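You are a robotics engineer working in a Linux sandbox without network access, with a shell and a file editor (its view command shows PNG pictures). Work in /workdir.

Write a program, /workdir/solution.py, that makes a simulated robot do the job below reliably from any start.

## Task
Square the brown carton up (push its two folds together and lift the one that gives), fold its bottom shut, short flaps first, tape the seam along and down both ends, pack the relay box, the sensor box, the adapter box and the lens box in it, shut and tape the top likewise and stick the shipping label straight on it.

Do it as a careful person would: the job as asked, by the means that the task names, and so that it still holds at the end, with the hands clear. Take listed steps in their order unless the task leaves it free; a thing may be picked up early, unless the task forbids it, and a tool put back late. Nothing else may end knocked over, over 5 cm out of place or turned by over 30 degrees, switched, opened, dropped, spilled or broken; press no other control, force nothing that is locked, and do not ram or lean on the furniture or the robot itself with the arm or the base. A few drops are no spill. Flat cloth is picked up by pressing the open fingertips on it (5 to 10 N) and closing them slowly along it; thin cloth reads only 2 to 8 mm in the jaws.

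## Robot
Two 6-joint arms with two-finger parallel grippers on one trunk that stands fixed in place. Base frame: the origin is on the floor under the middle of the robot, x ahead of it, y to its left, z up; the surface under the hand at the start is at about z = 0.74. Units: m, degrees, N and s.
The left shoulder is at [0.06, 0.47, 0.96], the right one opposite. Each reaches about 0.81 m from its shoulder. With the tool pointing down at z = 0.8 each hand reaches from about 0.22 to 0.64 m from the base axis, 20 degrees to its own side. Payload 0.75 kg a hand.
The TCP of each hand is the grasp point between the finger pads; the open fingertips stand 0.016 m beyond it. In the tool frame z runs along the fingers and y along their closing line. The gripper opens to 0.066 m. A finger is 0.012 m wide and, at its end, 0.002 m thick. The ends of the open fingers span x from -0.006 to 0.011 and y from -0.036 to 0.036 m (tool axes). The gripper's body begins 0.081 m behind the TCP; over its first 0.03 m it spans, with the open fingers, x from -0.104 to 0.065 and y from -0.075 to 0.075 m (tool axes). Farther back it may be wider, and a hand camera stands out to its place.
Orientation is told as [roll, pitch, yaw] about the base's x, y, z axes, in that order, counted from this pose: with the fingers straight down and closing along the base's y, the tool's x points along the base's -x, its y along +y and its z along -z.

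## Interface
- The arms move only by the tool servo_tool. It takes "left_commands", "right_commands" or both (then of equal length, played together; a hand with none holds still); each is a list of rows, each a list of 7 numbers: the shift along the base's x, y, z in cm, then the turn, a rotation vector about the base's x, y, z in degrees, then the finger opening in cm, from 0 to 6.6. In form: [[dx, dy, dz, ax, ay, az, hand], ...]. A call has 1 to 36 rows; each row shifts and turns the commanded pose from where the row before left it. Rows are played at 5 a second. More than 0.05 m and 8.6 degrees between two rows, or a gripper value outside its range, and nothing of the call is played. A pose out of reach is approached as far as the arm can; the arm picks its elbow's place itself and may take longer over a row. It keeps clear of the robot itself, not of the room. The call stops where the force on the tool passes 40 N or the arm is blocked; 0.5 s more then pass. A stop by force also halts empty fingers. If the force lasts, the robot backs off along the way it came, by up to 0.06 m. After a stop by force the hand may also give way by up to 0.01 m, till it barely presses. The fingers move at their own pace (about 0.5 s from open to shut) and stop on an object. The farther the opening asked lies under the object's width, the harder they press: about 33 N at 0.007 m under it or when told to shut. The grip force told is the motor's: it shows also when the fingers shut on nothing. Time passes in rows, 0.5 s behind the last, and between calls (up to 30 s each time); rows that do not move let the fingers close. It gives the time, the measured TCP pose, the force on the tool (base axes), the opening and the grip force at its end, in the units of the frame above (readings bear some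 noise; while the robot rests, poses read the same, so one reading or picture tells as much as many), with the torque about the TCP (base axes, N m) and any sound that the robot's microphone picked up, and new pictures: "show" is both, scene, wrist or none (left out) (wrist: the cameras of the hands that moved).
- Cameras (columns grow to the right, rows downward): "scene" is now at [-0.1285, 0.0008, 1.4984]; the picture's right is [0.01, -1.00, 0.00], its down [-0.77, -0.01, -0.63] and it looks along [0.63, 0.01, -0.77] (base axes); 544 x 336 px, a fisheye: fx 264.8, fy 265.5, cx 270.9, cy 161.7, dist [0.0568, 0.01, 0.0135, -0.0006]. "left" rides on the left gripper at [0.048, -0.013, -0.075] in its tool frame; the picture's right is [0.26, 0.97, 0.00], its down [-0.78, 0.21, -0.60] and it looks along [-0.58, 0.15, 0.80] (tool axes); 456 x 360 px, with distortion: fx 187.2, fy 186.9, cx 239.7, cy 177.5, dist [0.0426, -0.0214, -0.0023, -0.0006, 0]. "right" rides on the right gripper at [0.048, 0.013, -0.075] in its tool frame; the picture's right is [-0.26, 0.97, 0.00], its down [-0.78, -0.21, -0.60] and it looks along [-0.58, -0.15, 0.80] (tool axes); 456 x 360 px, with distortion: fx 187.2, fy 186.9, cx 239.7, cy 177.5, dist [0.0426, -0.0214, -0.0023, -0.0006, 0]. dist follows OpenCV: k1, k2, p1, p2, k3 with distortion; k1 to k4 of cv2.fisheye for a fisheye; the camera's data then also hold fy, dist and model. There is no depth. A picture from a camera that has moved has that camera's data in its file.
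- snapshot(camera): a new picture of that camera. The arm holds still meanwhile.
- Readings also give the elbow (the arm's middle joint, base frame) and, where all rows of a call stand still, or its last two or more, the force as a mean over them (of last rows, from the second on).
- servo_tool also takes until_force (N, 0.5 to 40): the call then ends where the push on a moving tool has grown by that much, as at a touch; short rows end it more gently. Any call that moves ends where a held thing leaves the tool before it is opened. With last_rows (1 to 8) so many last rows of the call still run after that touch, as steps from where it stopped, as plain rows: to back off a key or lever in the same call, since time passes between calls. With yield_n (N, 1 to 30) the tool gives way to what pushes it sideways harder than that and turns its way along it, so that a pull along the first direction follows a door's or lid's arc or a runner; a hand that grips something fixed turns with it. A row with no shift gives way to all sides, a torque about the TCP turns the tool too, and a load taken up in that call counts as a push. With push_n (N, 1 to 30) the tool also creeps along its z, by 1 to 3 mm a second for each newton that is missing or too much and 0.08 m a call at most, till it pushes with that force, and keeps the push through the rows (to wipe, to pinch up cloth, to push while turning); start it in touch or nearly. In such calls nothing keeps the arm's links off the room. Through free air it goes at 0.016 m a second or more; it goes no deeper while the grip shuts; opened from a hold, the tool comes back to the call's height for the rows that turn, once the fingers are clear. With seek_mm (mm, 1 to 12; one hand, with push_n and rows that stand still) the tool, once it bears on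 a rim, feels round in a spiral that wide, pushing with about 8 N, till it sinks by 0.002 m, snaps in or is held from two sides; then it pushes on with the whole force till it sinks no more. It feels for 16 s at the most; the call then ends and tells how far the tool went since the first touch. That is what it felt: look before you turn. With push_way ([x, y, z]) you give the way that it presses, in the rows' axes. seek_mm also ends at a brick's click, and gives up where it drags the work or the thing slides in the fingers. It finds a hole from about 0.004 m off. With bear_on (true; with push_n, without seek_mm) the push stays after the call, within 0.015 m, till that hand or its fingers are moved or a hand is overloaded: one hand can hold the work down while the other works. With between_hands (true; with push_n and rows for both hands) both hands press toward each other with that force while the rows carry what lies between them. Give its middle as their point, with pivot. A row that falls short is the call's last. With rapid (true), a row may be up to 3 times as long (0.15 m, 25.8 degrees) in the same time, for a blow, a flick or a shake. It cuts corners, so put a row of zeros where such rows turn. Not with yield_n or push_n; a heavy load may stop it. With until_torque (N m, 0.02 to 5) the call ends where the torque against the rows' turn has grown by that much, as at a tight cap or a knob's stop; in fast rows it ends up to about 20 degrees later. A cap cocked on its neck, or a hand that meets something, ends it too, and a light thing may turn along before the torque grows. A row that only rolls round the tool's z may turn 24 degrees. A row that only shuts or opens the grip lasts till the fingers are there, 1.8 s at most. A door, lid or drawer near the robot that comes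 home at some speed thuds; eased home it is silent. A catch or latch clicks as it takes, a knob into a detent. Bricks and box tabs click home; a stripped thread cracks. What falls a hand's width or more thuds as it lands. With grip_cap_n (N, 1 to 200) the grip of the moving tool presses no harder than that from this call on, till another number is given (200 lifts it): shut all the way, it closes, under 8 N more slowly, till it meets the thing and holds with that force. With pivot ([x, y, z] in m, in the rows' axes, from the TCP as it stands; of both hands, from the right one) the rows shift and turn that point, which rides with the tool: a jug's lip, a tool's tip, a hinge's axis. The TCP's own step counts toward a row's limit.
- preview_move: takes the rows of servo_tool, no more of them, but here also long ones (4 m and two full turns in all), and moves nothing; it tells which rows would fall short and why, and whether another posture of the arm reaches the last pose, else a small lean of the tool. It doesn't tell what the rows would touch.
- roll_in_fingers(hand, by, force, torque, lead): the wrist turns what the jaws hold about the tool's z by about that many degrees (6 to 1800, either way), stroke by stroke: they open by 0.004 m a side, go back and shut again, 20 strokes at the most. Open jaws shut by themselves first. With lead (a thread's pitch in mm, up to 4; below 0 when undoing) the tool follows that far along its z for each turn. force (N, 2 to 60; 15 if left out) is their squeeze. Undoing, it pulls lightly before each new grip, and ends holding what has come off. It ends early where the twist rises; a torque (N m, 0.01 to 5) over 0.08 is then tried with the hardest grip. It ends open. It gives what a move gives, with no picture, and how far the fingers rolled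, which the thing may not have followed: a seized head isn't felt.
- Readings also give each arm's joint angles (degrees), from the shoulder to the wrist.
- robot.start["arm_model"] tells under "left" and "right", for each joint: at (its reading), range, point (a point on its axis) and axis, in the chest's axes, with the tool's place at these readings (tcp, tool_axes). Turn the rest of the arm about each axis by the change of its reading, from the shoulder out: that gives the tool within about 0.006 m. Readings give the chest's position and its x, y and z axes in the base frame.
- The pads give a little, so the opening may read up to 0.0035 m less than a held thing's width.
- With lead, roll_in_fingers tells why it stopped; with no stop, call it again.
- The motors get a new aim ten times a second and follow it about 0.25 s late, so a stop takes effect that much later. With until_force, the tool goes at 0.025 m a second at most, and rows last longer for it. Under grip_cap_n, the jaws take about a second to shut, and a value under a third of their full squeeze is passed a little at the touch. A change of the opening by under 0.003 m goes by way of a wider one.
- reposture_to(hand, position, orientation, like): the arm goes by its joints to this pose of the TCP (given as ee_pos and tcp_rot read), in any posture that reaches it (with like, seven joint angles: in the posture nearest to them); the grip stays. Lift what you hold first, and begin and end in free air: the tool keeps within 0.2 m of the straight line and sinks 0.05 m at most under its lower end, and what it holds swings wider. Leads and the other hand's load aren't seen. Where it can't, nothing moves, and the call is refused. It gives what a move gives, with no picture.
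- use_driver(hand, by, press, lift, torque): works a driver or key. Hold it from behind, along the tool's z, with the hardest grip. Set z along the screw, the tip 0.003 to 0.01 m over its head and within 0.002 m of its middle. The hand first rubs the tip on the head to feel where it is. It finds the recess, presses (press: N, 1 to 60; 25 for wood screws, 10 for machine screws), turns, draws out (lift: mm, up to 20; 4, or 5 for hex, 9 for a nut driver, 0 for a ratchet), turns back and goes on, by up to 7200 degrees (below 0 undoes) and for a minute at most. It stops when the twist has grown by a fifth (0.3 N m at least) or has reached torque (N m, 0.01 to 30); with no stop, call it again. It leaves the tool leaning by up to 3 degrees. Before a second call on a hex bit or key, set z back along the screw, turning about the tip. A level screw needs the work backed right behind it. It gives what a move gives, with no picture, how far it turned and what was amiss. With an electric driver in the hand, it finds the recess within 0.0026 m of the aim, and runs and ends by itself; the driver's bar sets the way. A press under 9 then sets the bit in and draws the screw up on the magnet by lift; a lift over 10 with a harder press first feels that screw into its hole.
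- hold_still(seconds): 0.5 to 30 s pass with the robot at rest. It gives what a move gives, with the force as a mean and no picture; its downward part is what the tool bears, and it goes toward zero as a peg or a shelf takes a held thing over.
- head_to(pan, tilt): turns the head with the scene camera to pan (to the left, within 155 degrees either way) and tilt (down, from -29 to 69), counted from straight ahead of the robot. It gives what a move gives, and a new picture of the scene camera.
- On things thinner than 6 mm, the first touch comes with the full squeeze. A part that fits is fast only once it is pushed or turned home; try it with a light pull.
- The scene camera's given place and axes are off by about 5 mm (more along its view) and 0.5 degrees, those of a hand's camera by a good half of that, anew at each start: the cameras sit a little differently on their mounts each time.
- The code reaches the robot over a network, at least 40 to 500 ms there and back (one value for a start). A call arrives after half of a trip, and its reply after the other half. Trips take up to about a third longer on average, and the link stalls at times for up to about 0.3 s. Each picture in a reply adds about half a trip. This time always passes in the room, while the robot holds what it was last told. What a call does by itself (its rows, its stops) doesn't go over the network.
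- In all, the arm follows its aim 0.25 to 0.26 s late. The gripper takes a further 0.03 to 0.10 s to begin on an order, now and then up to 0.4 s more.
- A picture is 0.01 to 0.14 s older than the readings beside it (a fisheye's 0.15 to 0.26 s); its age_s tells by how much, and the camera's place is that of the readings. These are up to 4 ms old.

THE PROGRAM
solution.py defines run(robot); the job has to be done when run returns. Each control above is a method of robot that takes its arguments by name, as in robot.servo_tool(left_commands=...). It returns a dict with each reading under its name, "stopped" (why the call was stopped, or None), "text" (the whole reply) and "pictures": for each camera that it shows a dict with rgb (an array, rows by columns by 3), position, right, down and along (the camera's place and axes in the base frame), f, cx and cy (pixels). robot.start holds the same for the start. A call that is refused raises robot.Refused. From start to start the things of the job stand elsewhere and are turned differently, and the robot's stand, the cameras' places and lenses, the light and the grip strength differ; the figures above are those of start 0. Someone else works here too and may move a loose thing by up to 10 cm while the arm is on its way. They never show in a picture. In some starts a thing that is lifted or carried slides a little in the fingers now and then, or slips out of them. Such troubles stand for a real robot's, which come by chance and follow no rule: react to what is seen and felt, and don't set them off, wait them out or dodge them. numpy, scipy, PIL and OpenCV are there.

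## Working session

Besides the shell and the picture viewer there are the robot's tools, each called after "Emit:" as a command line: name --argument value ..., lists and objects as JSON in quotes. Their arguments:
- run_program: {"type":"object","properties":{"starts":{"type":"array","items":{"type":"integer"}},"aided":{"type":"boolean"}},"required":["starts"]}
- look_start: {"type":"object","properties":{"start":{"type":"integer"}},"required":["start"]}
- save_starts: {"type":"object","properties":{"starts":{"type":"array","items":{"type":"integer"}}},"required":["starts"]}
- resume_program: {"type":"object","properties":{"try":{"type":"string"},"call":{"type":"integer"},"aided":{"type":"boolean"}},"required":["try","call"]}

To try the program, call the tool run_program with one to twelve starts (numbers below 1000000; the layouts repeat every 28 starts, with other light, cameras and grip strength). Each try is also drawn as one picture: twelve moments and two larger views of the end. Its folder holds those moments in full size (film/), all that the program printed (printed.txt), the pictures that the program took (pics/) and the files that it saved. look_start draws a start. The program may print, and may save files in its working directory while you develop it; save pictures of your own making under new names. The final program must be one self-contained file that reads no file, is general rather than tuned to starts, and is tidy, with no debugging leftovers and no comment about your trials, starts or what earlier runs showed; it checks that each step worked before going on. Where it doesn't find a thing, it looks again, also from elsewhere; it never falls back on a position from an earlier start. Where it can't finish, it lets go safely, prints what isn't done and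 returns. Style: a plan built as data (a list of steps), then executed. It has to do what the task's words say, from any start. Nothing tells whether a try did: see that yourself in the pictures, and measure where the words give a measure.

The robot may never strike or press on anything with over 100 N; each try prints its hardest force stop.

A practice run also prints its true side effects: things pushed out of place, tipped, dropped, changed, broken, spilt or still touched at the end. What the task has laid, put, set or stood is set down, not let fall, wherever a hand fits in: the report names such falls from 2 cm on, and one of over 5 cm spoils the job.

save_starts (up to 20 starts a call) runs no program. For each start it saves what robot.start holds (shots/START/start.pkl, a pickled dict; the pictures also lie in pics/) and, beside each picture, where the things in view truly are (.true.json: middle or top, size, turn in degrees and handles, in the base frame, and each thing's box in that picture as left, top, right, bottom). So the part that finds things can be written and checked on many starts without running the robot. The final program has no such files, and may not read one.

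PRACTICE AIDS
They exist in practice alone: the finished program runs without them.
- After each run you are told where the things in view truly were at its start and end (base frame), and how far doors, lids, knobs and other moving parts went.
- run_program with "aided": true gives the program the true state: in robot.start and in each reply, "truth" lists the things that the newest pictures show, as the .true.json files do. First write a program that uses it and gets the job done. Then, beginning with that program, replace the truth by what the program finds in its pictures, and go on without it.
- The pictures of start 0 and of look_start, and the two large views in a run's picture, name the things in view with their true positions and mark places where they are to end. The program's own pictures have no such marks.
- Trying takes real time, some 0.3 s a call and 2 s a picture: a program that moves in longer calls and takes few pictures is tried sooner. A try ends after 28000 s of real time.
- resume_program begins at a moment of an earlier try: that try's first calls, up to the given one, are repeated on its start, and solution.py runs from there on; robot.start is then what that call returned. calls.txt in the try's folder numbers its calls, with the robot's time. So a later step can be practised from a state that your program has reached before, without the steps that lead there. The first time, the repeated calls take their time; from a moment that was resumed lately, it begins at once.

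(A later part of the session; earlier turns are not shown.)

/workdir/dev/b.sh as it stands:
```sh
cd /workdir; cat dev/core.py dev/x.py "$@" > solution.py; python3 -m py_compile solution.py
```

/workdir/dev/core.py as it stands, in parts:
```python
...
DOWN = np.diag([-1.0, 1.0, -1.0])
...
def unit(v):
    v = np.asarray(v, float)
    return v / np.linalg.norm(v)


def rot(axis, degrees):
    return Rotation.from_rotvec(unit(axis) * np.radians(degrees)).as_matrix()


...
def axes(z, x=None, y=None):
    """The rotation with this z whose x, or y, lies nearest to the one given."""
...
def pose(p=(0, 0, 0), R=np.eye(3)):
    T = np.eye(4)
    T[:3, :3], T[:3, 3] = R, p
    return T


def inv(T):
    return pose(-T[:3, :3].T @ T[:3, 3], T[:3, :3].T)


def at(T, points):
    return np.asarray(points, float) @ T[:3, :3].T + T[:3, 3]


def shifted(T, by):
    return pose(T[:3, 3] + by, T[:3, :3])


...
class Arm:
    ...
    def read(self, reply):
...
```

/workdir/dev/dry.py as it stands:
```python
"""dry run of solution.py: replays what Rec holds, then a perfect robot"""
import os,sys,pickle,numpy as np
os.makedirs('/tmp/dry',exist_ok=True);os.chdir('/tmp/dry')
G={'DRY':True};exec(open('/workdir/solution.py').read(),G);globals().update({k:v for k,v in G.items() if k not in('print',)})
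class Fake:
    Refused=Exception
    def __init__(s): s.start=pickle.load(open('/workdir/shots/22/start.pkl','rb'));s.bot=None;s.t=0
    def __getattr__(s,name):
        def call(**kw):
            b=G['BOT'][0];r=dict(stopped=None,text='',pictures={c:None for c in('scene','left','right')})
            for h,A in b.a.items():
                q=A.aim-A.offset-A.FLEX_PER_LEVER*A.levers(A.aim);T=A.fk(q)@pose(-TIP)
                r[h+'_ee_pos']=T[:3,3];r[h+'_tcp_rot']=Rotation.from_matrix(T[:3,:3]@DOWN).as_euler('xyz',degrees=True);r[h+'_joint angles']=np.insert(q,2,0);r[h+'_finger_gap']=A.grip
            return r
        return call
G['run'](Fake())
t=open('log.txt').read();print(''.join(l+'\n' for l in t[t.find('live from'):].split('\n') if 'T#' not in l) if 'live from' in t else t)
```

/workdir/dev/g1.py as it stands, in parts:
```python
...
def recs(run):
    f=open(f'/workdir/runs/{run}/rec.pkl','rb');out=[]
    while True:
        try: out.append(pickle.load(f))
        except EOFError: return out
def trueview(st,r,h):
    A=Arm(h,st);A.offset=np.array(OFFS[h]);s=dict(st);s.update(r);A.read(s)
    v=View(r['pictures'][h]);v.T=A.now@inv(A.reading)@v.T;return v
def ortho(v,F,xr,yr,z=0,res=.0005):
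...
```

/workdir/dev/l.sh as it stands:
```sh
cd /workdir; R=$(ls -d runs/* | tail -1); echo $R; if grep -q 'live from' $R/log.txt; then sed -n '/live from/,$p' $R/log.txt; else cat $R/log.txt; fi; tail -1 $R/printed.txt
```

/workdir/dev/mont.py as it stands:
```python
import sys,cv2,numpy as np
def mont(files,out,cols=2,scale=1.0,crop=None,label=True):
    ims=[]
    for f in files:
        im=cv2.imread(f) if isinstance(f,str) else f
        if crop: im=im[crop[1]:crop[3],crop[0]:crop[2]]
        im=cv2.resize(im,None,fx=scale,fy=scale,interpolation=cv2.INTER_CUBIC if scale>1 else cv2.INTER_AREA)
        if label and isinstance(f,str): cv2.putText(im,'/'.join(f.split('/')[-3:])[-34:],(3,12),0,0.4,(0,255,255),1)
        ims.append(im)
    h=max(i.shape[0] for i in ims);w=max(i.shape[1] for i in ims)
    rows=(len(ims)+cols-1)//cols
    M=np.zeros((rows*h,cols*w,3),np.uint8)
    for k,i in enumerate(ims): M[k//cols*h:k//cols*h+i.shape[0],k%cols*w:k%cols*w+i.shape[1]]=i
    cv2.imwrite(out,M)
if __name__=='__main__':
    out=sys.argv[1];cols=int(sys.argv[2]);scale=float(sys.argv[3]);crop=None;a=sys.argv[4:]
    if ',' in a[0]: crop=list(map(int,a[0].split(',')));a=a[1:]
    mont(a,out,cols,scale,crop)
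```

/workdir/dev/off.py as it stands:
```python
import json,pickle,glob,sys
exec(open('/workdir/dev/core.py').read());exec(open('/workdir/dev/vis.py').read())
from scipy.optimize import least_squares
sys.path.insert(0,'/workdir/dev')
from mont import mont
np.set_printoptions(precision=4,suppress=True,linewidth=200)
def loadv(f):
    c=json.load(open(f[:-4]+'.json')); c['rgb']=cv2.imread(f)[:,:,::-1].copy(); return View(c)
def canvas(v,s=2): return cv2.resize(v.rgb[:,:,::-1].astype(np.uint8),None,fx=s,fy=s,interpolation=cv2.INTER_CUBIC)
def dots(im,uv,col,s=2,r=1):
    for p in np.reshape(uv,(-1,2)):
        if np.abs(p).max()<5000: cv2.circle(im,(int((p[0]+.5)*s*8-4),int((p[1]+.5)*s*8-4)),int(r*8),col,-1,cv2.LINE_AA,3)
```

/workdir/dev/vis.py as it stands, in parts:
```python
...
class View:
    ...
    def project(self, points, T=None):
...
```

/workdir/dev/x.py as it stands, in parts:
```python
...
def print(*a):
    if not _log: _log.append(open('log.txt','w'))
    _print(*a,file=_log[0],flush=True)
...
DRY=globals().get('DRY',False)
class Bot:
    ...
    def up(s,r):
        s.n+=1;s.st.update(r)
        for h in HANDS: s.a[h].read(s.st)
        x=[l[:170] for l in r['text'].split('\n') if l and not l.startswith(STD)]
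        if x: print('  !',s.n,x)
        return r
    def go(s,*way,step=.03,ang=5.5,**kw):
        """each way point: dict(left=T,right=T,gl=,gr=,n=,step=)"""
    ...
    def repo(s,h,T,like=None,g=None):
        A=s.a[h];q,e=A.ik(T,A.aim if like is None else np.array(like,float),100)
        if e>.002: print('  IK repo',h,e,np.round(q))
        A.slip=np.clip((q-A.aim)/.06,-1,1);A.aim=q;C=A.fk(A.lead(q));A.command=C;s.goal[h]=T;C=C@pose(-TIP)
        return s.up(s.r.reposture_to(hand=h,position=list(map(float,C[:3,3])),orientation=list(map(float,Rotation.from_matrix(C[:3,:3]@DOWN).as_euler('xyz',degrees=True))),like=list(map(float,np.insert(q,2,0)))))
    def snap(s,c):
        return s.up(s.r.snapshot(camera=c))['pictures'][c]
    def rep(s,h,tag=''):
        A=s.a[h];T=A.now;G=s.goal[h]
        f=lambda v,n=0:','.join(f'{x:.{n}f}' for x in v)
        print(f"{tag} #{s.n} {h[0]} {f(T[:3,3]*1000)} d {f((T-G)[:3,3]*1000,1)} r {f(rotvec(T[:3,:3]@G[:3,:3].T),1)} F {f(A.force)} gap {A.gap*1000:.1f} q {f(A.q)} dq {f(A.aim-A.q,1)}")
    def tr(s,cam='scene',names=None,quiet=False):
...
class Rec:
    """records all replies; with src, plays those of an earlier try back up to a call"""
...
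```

View /workdir/view/a.png

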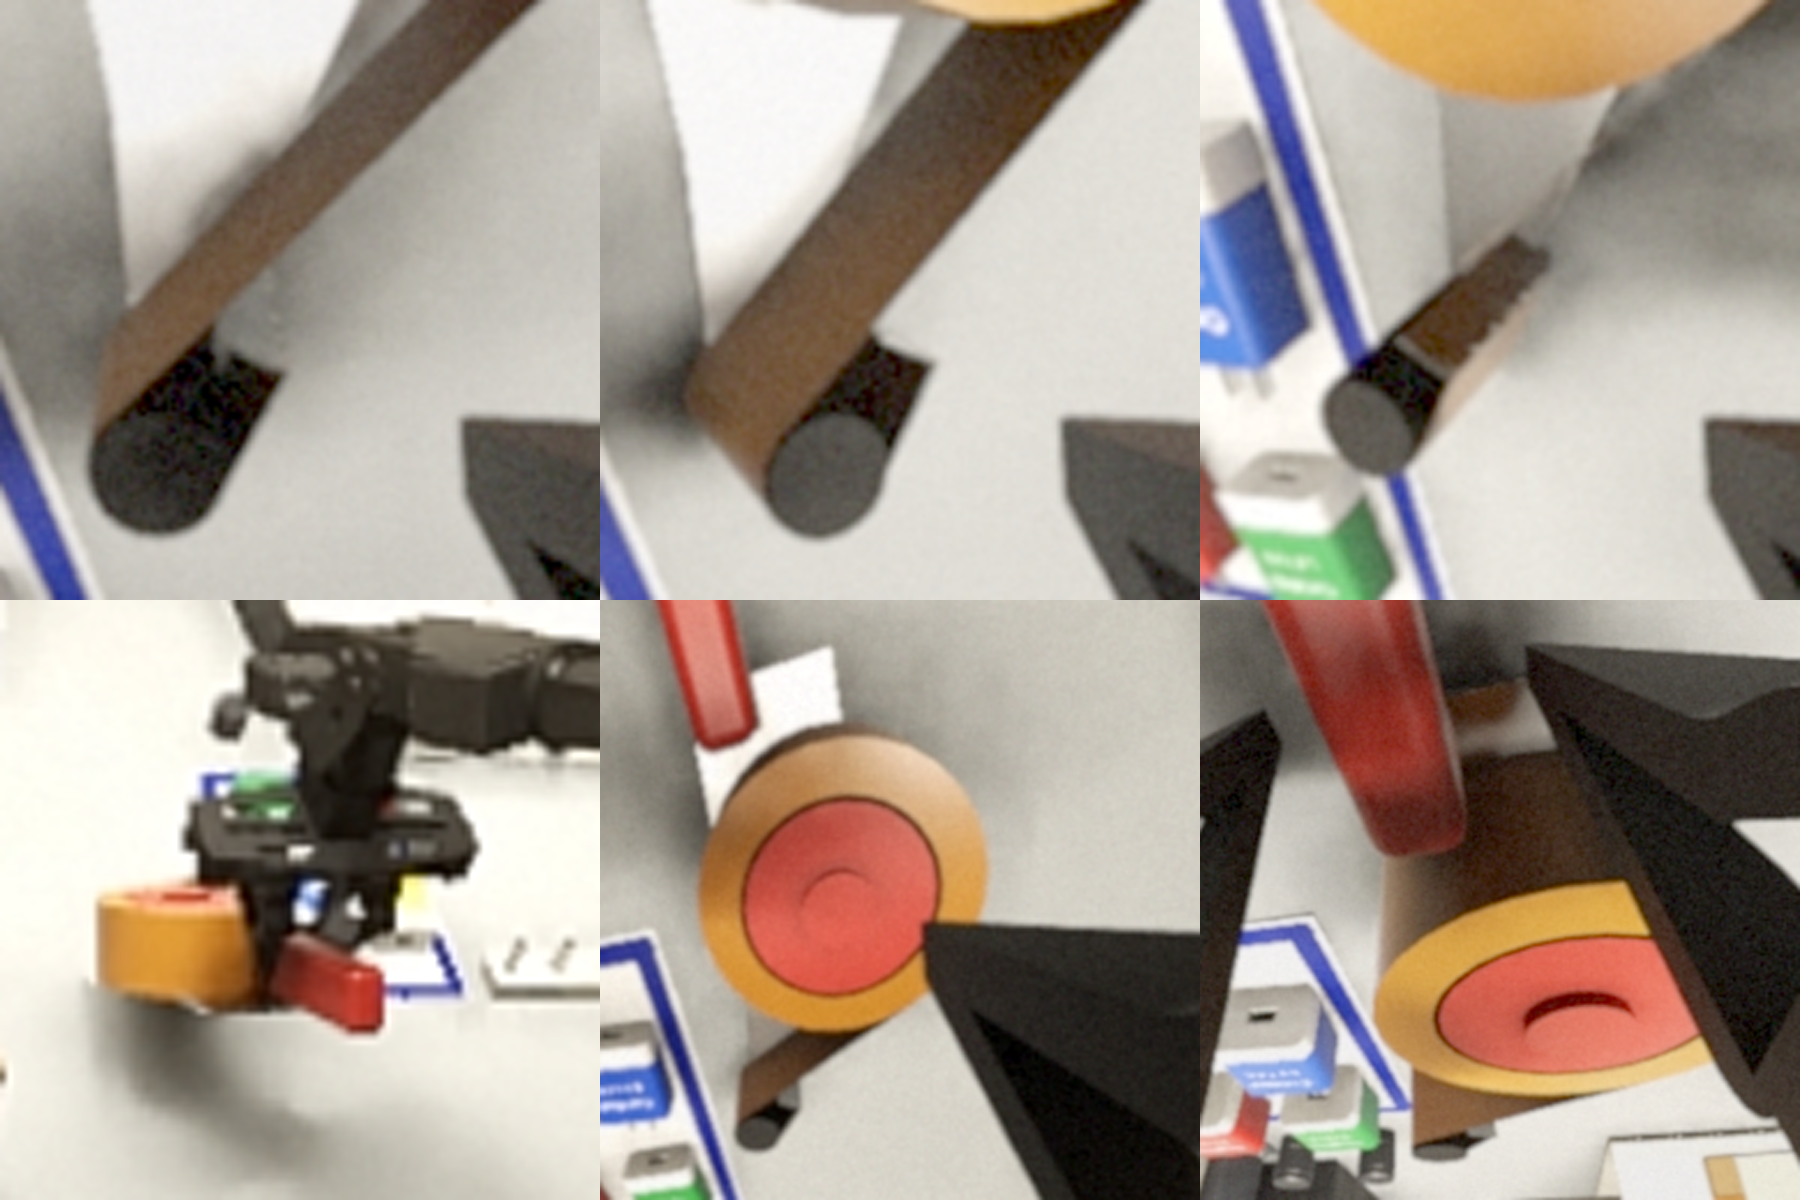

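```bash
cd /workdir && cat > dev/g2.py <<'E'
__name__='x';exec(open('/workdir/dev/g1.py').read())
R=recs('022_start22');st=R[0]
vs=[trueview(st,r,'right') for n,k,r in R[1:] if n=='snapshot' and k['camera']=='right']
Rr=rot(Z,3);G=pose(np.array([0.462,-0.314,0.769])+Rr@[.142,-.0415,0],Rr)
def tri(obs):
    f=lambda p:np.concatenate([vs[i].project(at(G,p))-uv for i,uv in obs.items()])
    r=least_squares(f,[0,0,0.]);return (r.x*1000).round(1),r.fun.round(1)
c=lambda l,x,y:np.array([l+x/4.286-.5,20+y/4.286-.5])
print('roller',tri({1:c(190,155,472),2:c(190,225,476),3:c(180,168,425),0:np.array([241.8,187.2])}))
print('blade',tri({1:c(190,283,372),2:c(190,336,360),3:c(180,245,385)}))
print('root',tri({1:c(190,215,345),2:c(190,275,333),3:c(180,200,340)}))
mont([ortho(v,G,(-.31,.03),(-.04,.12),z) for z,v in((.026,vs[0]),(.026,vs[4]),(.017,vs[4]),(-.027,vs[0]))]+[ortho(v,G,(-.07,.03),(-.03,.05),z,.00025) for z,v in((.027,vs[1]),(.027,vs[2]),(.027,vs[3]),(-.027,vs[1]))],'view/a.png',4)
# hub circle
obs=[]
for i in(0,4,5):
    v=vs[i];r,g,b=np.moveaxis(v.rgb,-1,0);m=((r>150)&(g<.55*r)&(b>.6*g)).astype(np.uint8)
    n,lab,stt,cen=cv2.connectedComponentsWithStats(cv2.morphologyEx(m,cv2.MORPH_OPEN,np.ones((3,3))));print(i,stt[1:],cen[1:])
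E
python3 dev/g2.py
```

```text
roller (array([13.9, -8.2, 32.1]), array([-0.6, -0.1, -2.5, -4.4,  0.4,  5.7,  1.2,  0.9]))
blade (array([ 2.3, 17.1, 33.8]), array([-0.5,  0.2, -1.8, -4.1,  0.7,  4.8]))
root (array([-4.9,  7.9, 31.4]), array([-0.7, -1.4, -1.7, -3.1,  0.9,  6. ]))
0 [[ 207    0   31   55  731]
 [ 223   16    3    3    9]
 [ 239   78   63   63 3067]
 [ 169  208   22   15  212]
 [ 158  267    3    3    9]
 [ 172  266    5    3   15]] [[223.6238  22.0164]
 [224.      17.    ]
 [270.0297 108.746 ]
 [179.8679 214.6274]
 [159.     268.    ]
 [174.     267.    ]]
4 [[ 218    0   54  156 3324]
 [ 267  172   63   49 2315]
 [ 188  274   17   13  113]
 [ 180  278    7    4   22]
 [ 159  320    6    3   18]
 [ 180  336    3    3    9]] [[245.9603  68.5364]
 [297.3719 196.4842]
 [197.9646 279.3717]
 [182.9545 279.3636]
 [161.5    321.    ]
 [181.     337.    ]]
5 [[ 151    0   79  101 4791]
 [ 202   46    5    8   32]
 [ 255  247  110   57 4453]
 [ 163  327   15   13  131]] [[191.4918  42.9077]
 [203.8125  49.8438]
 [309.9695 276.1594]
 [169.9313 332.9237]]
```

View /workdir/view/a.png

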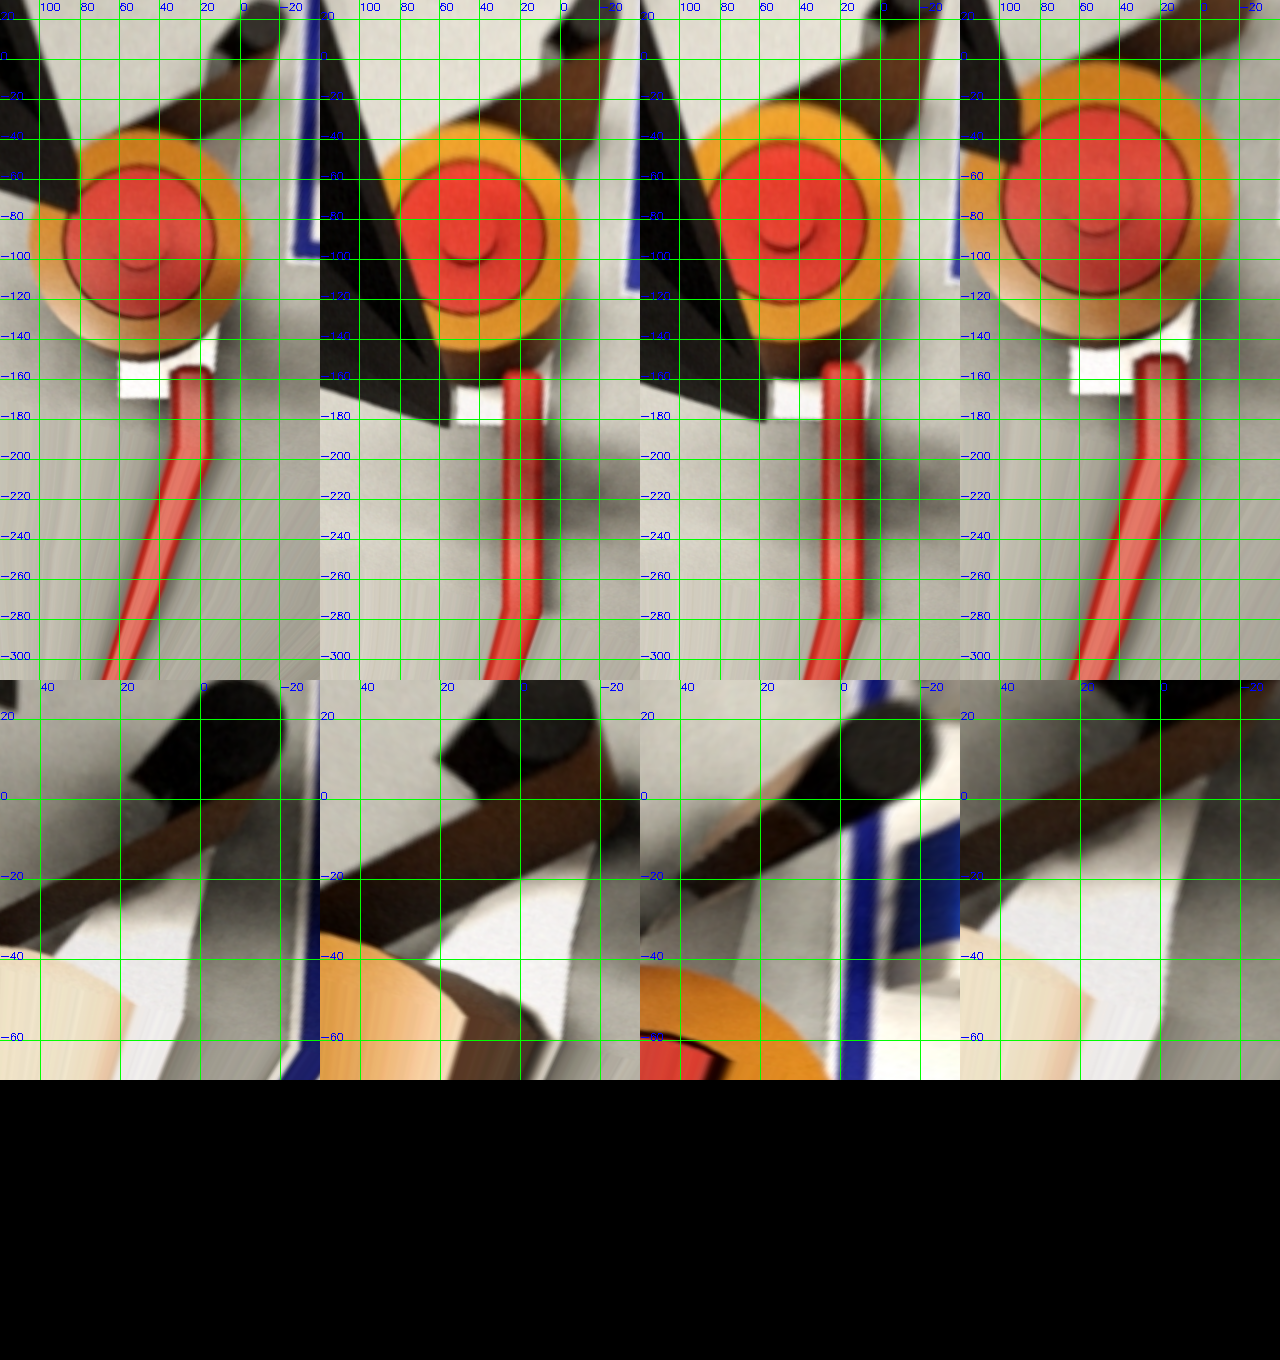

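```bash
cd /workdir
cat > dev/p4.py <<'E'
def gun_pose(b):
    t=b.tr(names=['gun'])['red tape gun'];R=rot(Z,t['yaw'])
    return pose(np.array(t['centre'])+R@[.1415,-.0495,0],R)
def gun_true(b,tag=''):
    t=b.tr(names=[],quiet=True).get('red tape gun')
    if t is None: print('no gun');return
    T=inv(b.R.now);print(tag,'gun c',(at(T,t['centre'])*1000).round(1),'h',(at(T,t['handles'][0])*1000).round(1),'tilt',t['tilt'],'yaw',t['yaw'],t['centre'],'gap',round(b.R.gap*1000,1))
def take_gun(b,G,gx=-.205,gam=45,gz=-.016):
    g=pose([gx,.031,gz],rot(Y,-gam)@DOWN);H=G@g
    b.repo('right',shifted(H,Z*.1))
    b.go(dict(right=shifted(H,Z*.06),gr=.05),dict(right=H,step=.02));b.rep('right');b.snap('right')
    b.go(dict(gr=0,n=4));b.rep('right');b.snap('right');gun_true(b)
    return g
E
cat > dev/m.py <<'E'
def run(robot):
    robot=Rec(robot)
    b=Bot(robot)
    b.up(robot.head_to(pan=-15,tilt=50))
    G=gun_pose(b)
    g=take_gun(b,G);H=G@g
    b.go(dict(right=shifted(H,Z*.02),step=.01));b.rep('right');gun_true(b)
    b.go(dict(right=shifted(H,Z*.06),step=.01));b.rep('right');gun_true(b)
    b.go(dict(right=shifted(H,Z*.2+X*.03),step=.02));b.rep('right');b.snap('right');gun_true(b)
    G2=shifted(G,Z*.2+X*.03)
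    for a in(30,60,90):
        b.go(dict(right=G2@pose([0,0,0],rot(X,-a))@g));b.rep('right');gun_true(b,a)
    b.snap('right')
E
sh dev/b.sh dev/p4.py dev/m.py; python3 dev/dry.py
```

```text
   T#2 red tape gun:[0.459, -0.313, 0.769] y5 t0
 #4 r 397,-337,753 d -0.0,-0.0,-0.0 r -0.3,-0.0,0.3 F 0,1,0 gap 50.0 q 33,26,147,-148,38,174 dq 0.0,0.0,-0.0,-0.0,0.0,0.0
 #6 r 397,-337,753 d -0.0,-0.0,-0.0 r -0.3,-0.0,0.3 F 0,1,0 gap 0.0 q 33,26,147,-148,38,174 dq 0.0,0.0,-0.0,-0.0,0.0,0.0
 gun c [-56.3  18.1  33.6] h [ 10.1   1.7 -32.8] tilt 0 yaw 5.0 [0.459, -0.313, 0.769] gap 0
 #9 r 397,-337,773 d -0.0,-0.0,-0.0 r 0.0,0.0,-0.0 F 0,1,0 gap 0.0 q 33,20,148,-145,35,170 dq 0.0,0.0,-0.0,-0.0,0.0,0.0
 gun c [-42.1  18.5  47.7] h [ 24.3   1.6 -18.6] tilt 0 yaw 5.0 [0.459, -0.313, 0.769] gap 0
 #11 r 397,-337,813 d -0.0,-0.0,-0.0 r 0.0,0.0,0.0 F 0,1,0 gap 0.0 q 33,10,148,-134,27,157 dq 0.0,0.0,-0.0,-0.0,0.0,0.0
 gun c [-13.8  18.5  76. ] h [52.5  1.6  9.7] tilt 0 yaw 5.0 [0.459, -0.313, 0.769] gap 0
 #13 r 427,-337,953 d 0.0,-0.0,0.0 r 0.0,0.0,0.0 F 0,1,0 gap 0.0 q 29,-12,134,-48,23,63 dq 0.0,0.0,-0.0,0.0,0.0,-0.0
 gun c [106.3  21.1 153.9] h [172.7   4.2  87.5] tilt 0 yaw 5.0 [0.459, -0.313, 0.769] gap 0
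 #16 r 428,-349,940 d -0.0,0.0,-0.0 r -0.0,-0.0,0.0 F 0,1,0 gap 0.0 q 41,-2,131,-71,48,73 dq 0.0,0.0,-0.0,0.0,0.0,0.0
30 gun c [ 69.  114.1 116.5] h [141.3  99.5  56.1] tilt 0 yaw 5.0 [0.459, -0.313, 0.769] gap 0
 #18 r 430,-366,934 d -0.0,0.0,-0.0 r 0.0,0.0,0.0 F 0,1,0 gap 0.0 q 47,11,130,-82,70,70 dq 0.0,0.0,-0.0,-0.0,0.0,0.0
60 gun c [  3.7 168.3  51.3] h [ 80.4 159.8  -4.8] tilt 0 yaw 5.0 [0.459, -0.313, 0.769] gap 0
 #20 r 431,-384,938 d -0.0,-0.0,-0.0 r 0.0,0.0,-0.0 F 0,1,0 gap 0.0 q 48,24,130,-92,89,64 dq 0.0,0.0,0.0,-0.0,0.0,0.0
90 gun c [-71.9 169.  -24.4] h [  6.4 169.  -78.8] tilt 0 yaw 5.0 [0.459, -0.313, 0.769] gap 0
```

```bash
cd /workdir && sed -i "s/b.repo('right',shifted(H,Z\*.1))/b.repo('right',shifted(H,Z*.08),like=[33,26,147,32,-38,-6])/" dev/p4.py; sed -i 's/Z\*.2+X\*.03/Z*.12/g; s/rot(X,-a)/rot(X,a)/' dev/m.py; sh dev/b.sh dev/p4.py dev/m.py; python3 dev/dry.py | grep -v gun
```

```text
 #4 r 397,-337,753 d -0.0,-0.0,-0.0 r 0.0,0.0,0.0 F 0,1,0 gap 50.0 q 33,26,147,32,-38,-6 dq 0.0,0.0,-0.0,-0.0,0.0,0.0
 #6 r 397,-337,753 d -0.0,-0.0,-0.0 r 0.0,0.0,0.0 F 0,1,0 gap 0.0 q 33,26,147,32,-38,-6 dq 0.0,0.0,-0.0,-0.0,0.0,0.0
 #9 r 397,-337,773 d -0.0,-0.0,-0.0 r 0.0,0.0,-0.0 F 0,1,0 gap 0.0 q 33,20,148,35,-35,-10 dq 0.0,0.0,-0.0,-0.0,0.0,0.0
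 #11 r 397,-337,813 d -0.0,-0.0,-0.0 r 0.0,0.0,0.0 F 0,1,0 gap 0.0 q 33,10,148,46,-27,-23 dq 0.0,0.0,-0.0,-0.0,-0.0,0.0
 #13 r 397,-337,873 d -0.0,-0.0,-0.0 r 0.0,0.0,0.0 F 0,1,0 gap 0.0 q 33,-4,146,80,-19,-59 dq 0.0,0.0,-0.0,-0.0,-0.0,0.0
  IK right call 16 way 0 0.0 [ 23.  -7. 149.  19.  -9.   5.]
 #16 r 397,-333,891 d -0.0,-0.0,-0.0 r 0.0,0.0,0.0 F 0,1,0 gap 0.0 q 14,-7,151,-46,-20,72 dq 0.0,0.0,-0.0,-0.0,0.0,0.0
 #18 r 397,-339,908 d -0.0,0.0,-0.0 r 0.0,0.0,0.0 F 0,1,0 gap 0.0 q -4,3,152,-61,-55,91 dq 0.0,0.0,-0.0,-0.0,0.0,0.0
 #20 r 399,-352,920 d -0.0,0.0,-0.0 r 0.0,0.0,0.0 F 0,1,0 gap 0.0 q -14,22,150,-64,-86,97 dq 0.0,0.0,-0.0,0.0,-0.0,0.0
```

Emit:
run_program --starts '[22]' --aided true

```text
start 22: the program ran to its end; ended at 18 s after 22 calls; force stops 0; side effects: ship gun is still touched; picture: runs/023_start22/film.png
truly, at the start (base frame, m): brown carton middle [0.41, 0.03, 0.742], turned -90.0 degrees; relay box middle [0.47, 0.22, 0.755], turned 3.0 degrees; brown carton inside top [0.365, 0.03, 0.818], turned -90.0 degrees; sensor box middle [0.335, 0.22, 0.756], turned -2.0 degrees; adapter box middle [0.605, 0.08, 0.757], turned -86.0 degrees; lens box middle [0.595, 0.21, 0.762], turned -5.0 degrees; shipping label middle [0.635, -0.115, 0.815], turned -90.0 degrees; brown carton back bottom flap middle [0.321, -0.12, 0.751], turned to 0.0 degrees (shut 90.0, open 0.0); brown carton back wall middle [0.41, -0.12, 0.751], turned to 178.0 degrees (shut 90.0, open 0.0); brown carton front bottom flap middle [0.321, 0.03, 0.742], turned to 0.0 degrees (shut 90.0, open 0.0); brown carton left bottom flap middle [0.325, 0.06, 0.748], turned to 0.0 degrees (shut 90.0, open 0.0); brown carton back top flap middle [0.499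, -0.12, 0.751], turned to 0.0 degrees (shut 90.0, open 0.0); brown carton left wall middle [0.41, 0.06, 0.748], turned to 2.0 degrees (shut 90.0, open 0.0); brown carton front top flap middle [0.499, 0.03, 0.742], turned to 0.0 degrees (shut 90.0, open 0.0); brown carton left top flap middle [0.495, 0.06, 0.748], turned to 0.0 degrees (shut 90.0, open 0.0); red tape gun middle [0.459, -0.313, 0.769], turned 5.0 degrees
truly, at the end (base frame, m): brown carton middle [0.41, 0.03, 0.742], turned -90.0 degrees; relay box middle [0.47, 0.22, 0.755], turned 3.0 degrees; brown carton inside top [0.365, 0.03, 0.818], turned -90.0 degrees; sensor box middle [0.335, 0.22, 0.756], turned -2.0 degrees; adapter box middle [0.605, 0.08, 0.757], turned -86.0 degrees; lens box middle [0.595, 0.21, 0.762], turned -5.0 degrees; shipping label middle [0.635, -0.115, 0.815], turned -90.0 degrees; red tape gun middle [0.462, -0.343, 0.931], turned 21.0 degrees; brown carton right wall middle [0.41, -0.15, 0.744], turned to 2.0 degrees (shut 90.0, open 0.0); power adapter middle [0.586, -0.5, 0.756], turned -94.0 degrees; brown carton back wall middle [0.41, -0.12, 0.751], turned to 178.0 degrees (shut 90.0, open 0.0); brown carton back bottom flap middle [0.321, -0.12, 0.751], turned to 0.0 degrees (shut 90.0, open 0.0); brown carton back top flap middle [0.499, -0.12, 0.751], turned to 0.0 degrees (shut 90.0, open 0.0); power adapter middle [0.68, -0.502, 0.756], turned -85.0 degrees; brown carton left wall middle [0.41, 0.06, 0.748], turned to 2.0 degrees (shut 90.0, open 0.0); brown carton left bottom flap middle [0.325, 0.06, 0.748], turned to 0.0 degrees (shut 90.0, open 0.0)
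truly, parts that move: brown carton back bottom flap turns from 90 (shut) to 0 (open) degrees: 0 at the start, 0 to 0 on the way, 0 at the end; brown carton back wall turns from 90 (shut) to 0 (open) degrees: 178 at the start, 178 to 178 on the way, 178 at the end; brown carton front bottom flap turns from 90 (shut) to 0 (open) degrees: 0 at the start, 0 to 0 on the way, 0 at the end; brown carton left bottom flap turns from 90 (shut) to 0 (open) degrees: 0 at the start, 0 to 0 on the way, 0 at the end; brown carton back top flap turns from 90 (shut) to 0 (open) degrees: 0 at the start, 0 to 0 on the way, 0 at the end; brown carton left wall turns from 90 (shut) to 0 (open) degrees: 2 at the start, 2 to 2 on the way, 2 at the end; brown carton front top flap turns from 90 (shut) to 0 (open) degrees: 0 at the start, 0 to 0 on the way, 0 at the end; brown carton left top flap turns from 90 (shut) to 0 (open) degrees: 0 at the start, 0 to 0 on the way, 0 at the end
```

```bash
cd /workdir && sh dev/l.sh; python3 dev/mont.py view/a.png 3 1.2 $(ls runs/023_start22/pics/*right.png | tail -4) $(ls runs/023_start22/pics/*scene.png | tail -5)
```

```text
runs/023_start22
   T#2 red tape gun:[0.459, -0.313, 0.769] y5 t0
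 #4 r 398,-337,753 d 0.7,0.1,0.0 r 0.2,0.1,-0.0 F -4,-4,9 gap 49.9 q 32,26,147,31,-38,-5 dq 0.2,0.0,0.1,0.3,-0.2,-0.2
 #6 r 399,-337,752 d 1.2,-0.2,-0.8 r 0.2,-0.1,-0.2 F -5,-5,5 gap 21.8 q 32,26,147,32,-39,-5 dq 0.1,-0.3,0.2,0.3,0.3,-0.4
 gun c [-55.8  20.1  32.4] h [ 10.3   2.8 -34.1] tilt 0 yaw 4.0 [0.459, -0.312, 0.769] gap 21.8
 #9 r 393,-341,767 d -4.2,-3.6,-5.6 r -0.9,1.0,-0.0 F 7,3,-16 gap 21.8 q 33,21,148,36,-35,-10 dq 0.0,-0.7,-0.3,-0.5,-0.2,0.6
 gun c [-53.5  20.   35. ] h [  8.6   2.9 -34.3] tilt 4 yaw 5.0 [0.454, -0.315, 0.779] gap 21.8
 #11 r 394,-339,807 d -3.7,-2.4,-5.6 r -0.8,1.2,0.3 F 6,4,-13 gap 21.8 q 33,10,148,47,-27,-24 dq 0.1,-0.5,-0.2,-0.5,-0.5,1.0
 gun c [-45.8  20.6  44. ] h [  2.    3.5 -36.1] tilt 16 yaw 5.0 [0.455, -0.313, 0.807] gap 21.8
 #13 r 394,-340,867 d -3.6,-2.6,-6.1 r -0.5,0.8,-0.1 F 0,3,-11 gap 21.8 q 33,-4,147,80,-19,-59 dq 0.1,-0.5,-0.5,0.2,-0.0,-0.3
 gun c [-45.   23.2  44.7] h [  0.    5.6 -36.4] tilt 16 yaw 5.0 [0.455, -0.311, 0.866] gap 21.8
  IK right call 16 way 0 0.0 [ 23.  -7. 149.  19.  -9.   5.]
 #16 r 394,-336,884 d -3.0,-2.4,-6.5 r -0.7,1.4,-0.5 F 3,3,-0 gap 21.8 q 14,-7,151,-46,-19,72 dq -0.2,-0.4,-0.2,0.1,-1.1,-0.5
30 gun c [-45.   20.8  46.1] h [  2.    3.6 -35.3] tilt 34 yaw 12.0 [0.457, -0.312, 0.892] gap 21.8
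 #18 r 395,-339,903 d -2.2,-0.5,-5.2 r -0.6,1.2,-0.0 F 2,2,4 gap 21.8 q -4,3,153,-62,-54,92 dq -0.1,-0.1,-0.2,0.4,-1.0,-0.5
60 gun c [-44.4  19.5  47. ] h [  2.2   2.4 -35. ] tilt 61 yaw 18.0 [0.459, -0.322, 0.917] gap 21.8
 #20 r 398,-352,916 d -0.3,-0.2,-3.9 r -0.2,1.3,0.2 F -6,4,5 gap 21.8 q -14,22,150,-64,-85,98 dq 0.2,-0.1,0.1,0.5,-0.9,-0.9
90 gun c [-43.6  16.3  48.1] h [  2.7   1.3 -33.4] tilt 91 yaw 21.0 [0.463, -0.343, 0.931] gap 21.8
```

View /workdir/view/a.png

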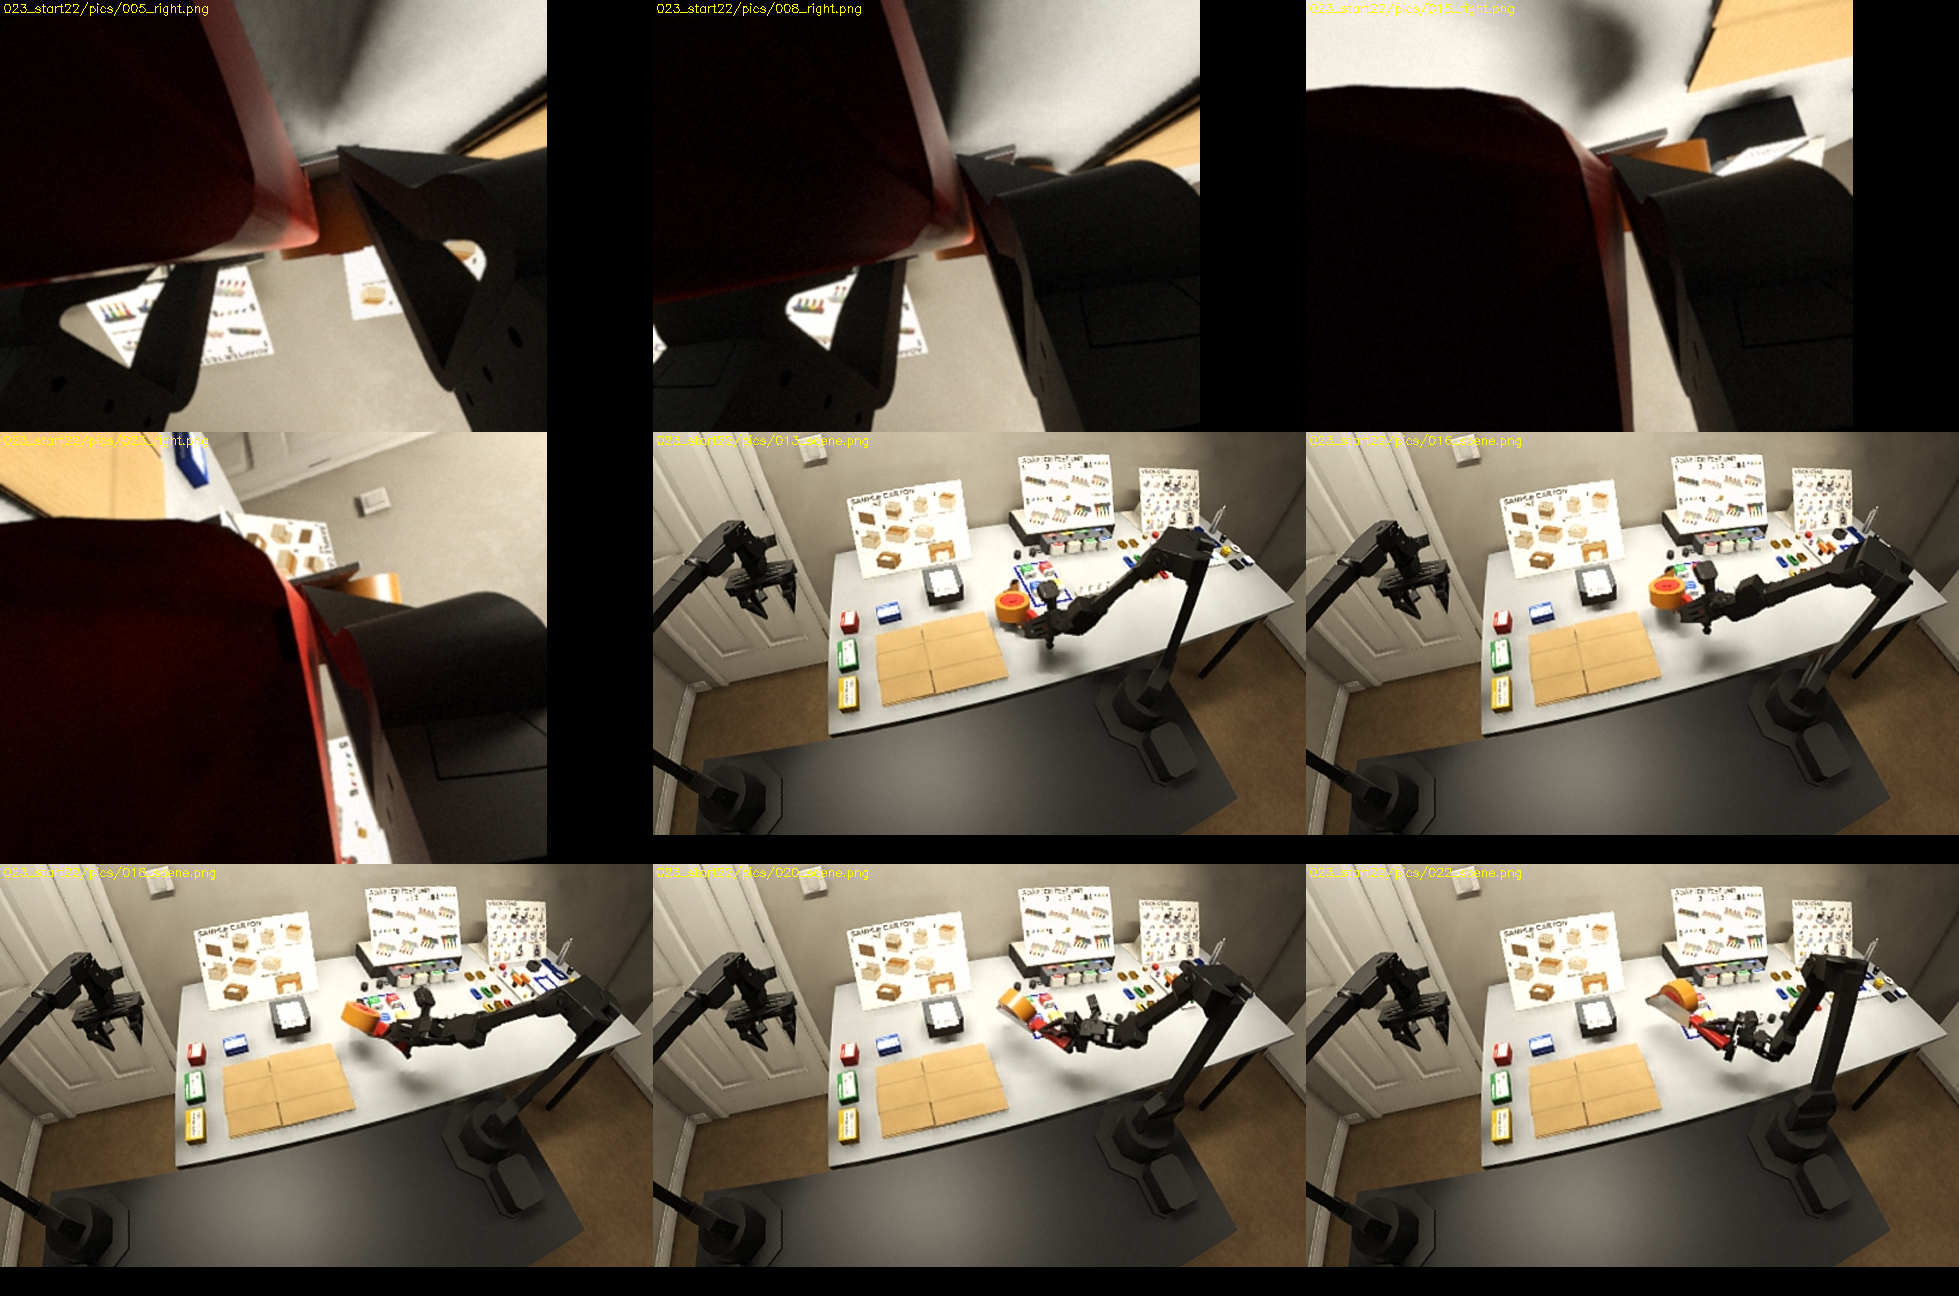

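```bash
cd /workdir
cat >> dev/p4.py <<'E'
def held(b):
    """gun frame in the tool frame, from truth (roll about its x taken from the tool)"""
    t=b.tr(names=[],quiet=True)['red tape gun'];T=inv(b.R.now)
    if DRY: return inv(pose([-.205,.031,-.016],rot(Y,-60)@DOWN))
    c,h=at(T,t['centre']),at(T,t['handles'][0]);d=c-h;d[1]=0;x=unit(d)
    R=np.column_stack([x,Y,np.cross(x,Y)]);p=c+R@[.1415,-.0495,0];p[1]=-.031
    print('held gamma',np.degrees(np.arctan2(x[2],-x[0])).round(1),p)
    return pose(p,R)
def gun_at(p,t,phi):
    t=unit(t);f=np.radians(phi);x=-(Z*np.cos(f)-t*np.sin(f));y=-t*np.cos(f)-Z*np.sin(f)
    return pose(p,np.column_stack([x,y,np.cross(x,y)]))
E
cat > dev/m.py <<'E'
def run(robot):
    robot=Rec(robot)
    b=Bot(robot)
    b.up(robot.head_to(pan=-15,tilt=50))
    G=gun_pose(b)
    g=take_gun(b,G);H=G@g
    b.go(dict(right=shifted(H,Z*.04),step=.01),dict(right=shifted(H,Z*.1),step=.02))
    K=inv(held(b))
    R=axes([.1,-.75,-.65],x=-Z)
    b.repo('left',pose([.36,-.06,.86],R),like=[-10,40,80,60,40,0])
    def W(x,z,phi,f=0,**k): return dict(right=gun_at([x,-.30,.752+z],-X,phi)@K,fr=Z*(4.5-f),**k)
    def look(tag): b.rep('right',tag);gun_true(b);b.snap('left')
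    b.repo('right',W(.47,.08,-30)['right'],like=[30,0,130,0,40,100])
    b.go(W(.47,.04,-30));look('above')
    b.go(W(.47,.0,-30,step=.01),W(.47,-.001,-30,6,n=3));look('pressed')
    b.go(W(.40,-.001,-30,6,step=.01));look('rolled')
    b.go(W(.38,.03,-30,0,step=.01));look('lifted')
    b.go(W(.36,.03,-30,0,step=.01));look('pulled')
    b.go(W(.35,0,-10,0,step=.01),W(.35,-.001,-10,6,n=3),W(.33,-.001,0,6,step=.01));look('0')
    for phi in(25,38,48):
        b.go(W(.33,0 if phi<42 else .012,phi,3,step=.01));look(phi)
    b.go(W(.33,.06,30,0,step=.01));look('off')
E
sh dev/b.sh dev/p4.py dev/m.py; python3 dev/dry.py | grep -v 'gun c'
```

```text
   T#2 red tape gun:[0.459, -0.313, 0.769] y5 t0
 #4 r 397,-337,753 d -0.0,-0.0,-0.0 r 0.0,0.0,0.0 F 0,1,0 gap 50.0 q 33,26,147,32,-38,-6 dq 0.0,0.0,-0.0,-0.0,0.0,0.0
 #6 r 397,-337,753 d -0.0,-0.0,-0.0 r 0.0,0.0,0.0 F 0,1,0 gap 0.0 q 33,26,147,32,-38,-6 dq 0.0,0.0,-0.0,-0.0,0.0,0.0
above #13 r 394,-284,985 d -0.0,-0.0,-0.0 r -0.0,0.0,-0.0 F 0,1,0 gap 0.0 q 17,-15,129,37,35,75 dq 0.0,0.0,-0.0,0.0,-0.0,0.0
pressed #16 r 394,-284,944 d -0.0,-0.0,-0.0 r -0.0,0.0,0.0 F 0,1,0 gap 0.0 q 17,-11,134,47,29,63 dq 0.0,0.0,-0.0,0.0,-0.0,-0.0
rolled #19 r 324,-284,944 d -0.0,-0.0,-0.0 r 0.0,0.0,0.0 F 0,1,0 gap 0.0 q 24,-25,145,40,26,75 dq 0.0,0.0,-0.0,0.0,-0.0,0.0
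lifted #22 r 304,-284,975 d -0.0,-0.0,-0.0 r -0.0,0.0,0.0 F 0,1,0 gap 0.0 q 27,-32,144,28,33,89 dq 0.0,0.0,-0.0,0.0,-0.0,0.0
pulled #25 r 284,-284,975 d -0.0,-0.0,-0.0 r -0.0,-0.0,0.0 F 0,1,0 gap 0.0 q 30,-37,146,24,33,96 dq 0.0,0.0,-0.0,0.0,-0.0,0.0
0 #28 r 361,-284,956 d -0.0,-0.0,-0.0 r -0.0,0.0,0.0 F 0,1,0 gap 0.0 q 14,-4,118,33,62,89 dq 0.0,0.0,-0.0,0.0,0.0,0.0
25 #31 r 445,-284,925 d -0.0,-0.0,-0.0 r -0.0,-0.0,0.0 F 0,1,0 gap 0.0 q 9,27,84,34,89,99 dq 0.0,0.0,-0.0,0.0,0.0,0.0
38 #34 r 481,-284,894 d -0.0,-0.0,-0.0 r -0.0,-0.0,0.0 F 0,1,0 gap 0.0 q 8,45,63,36,103,107 dq 0.0,0.0,-0.0,0.0,0.0,0.0
48 #37 r 503,-284,878 d -0.0,-0.0,-0.0 r -0.0,-0.0,-0.0 F 0,1,0 gap 0.0 q 7,61,40,41,117,118 dq 0.0,0.0,-0.0,0.0,0.0,0.0
off #40 r 459,-284,974 d -0.0,-0.0,-0.0 r -0.0,-0.0,0.0 F 0,1,0 gap 0.0 q 9,30,70,35,102,108 dq 0.0,0.0,-0.0,0.0,0.0,0.0
```

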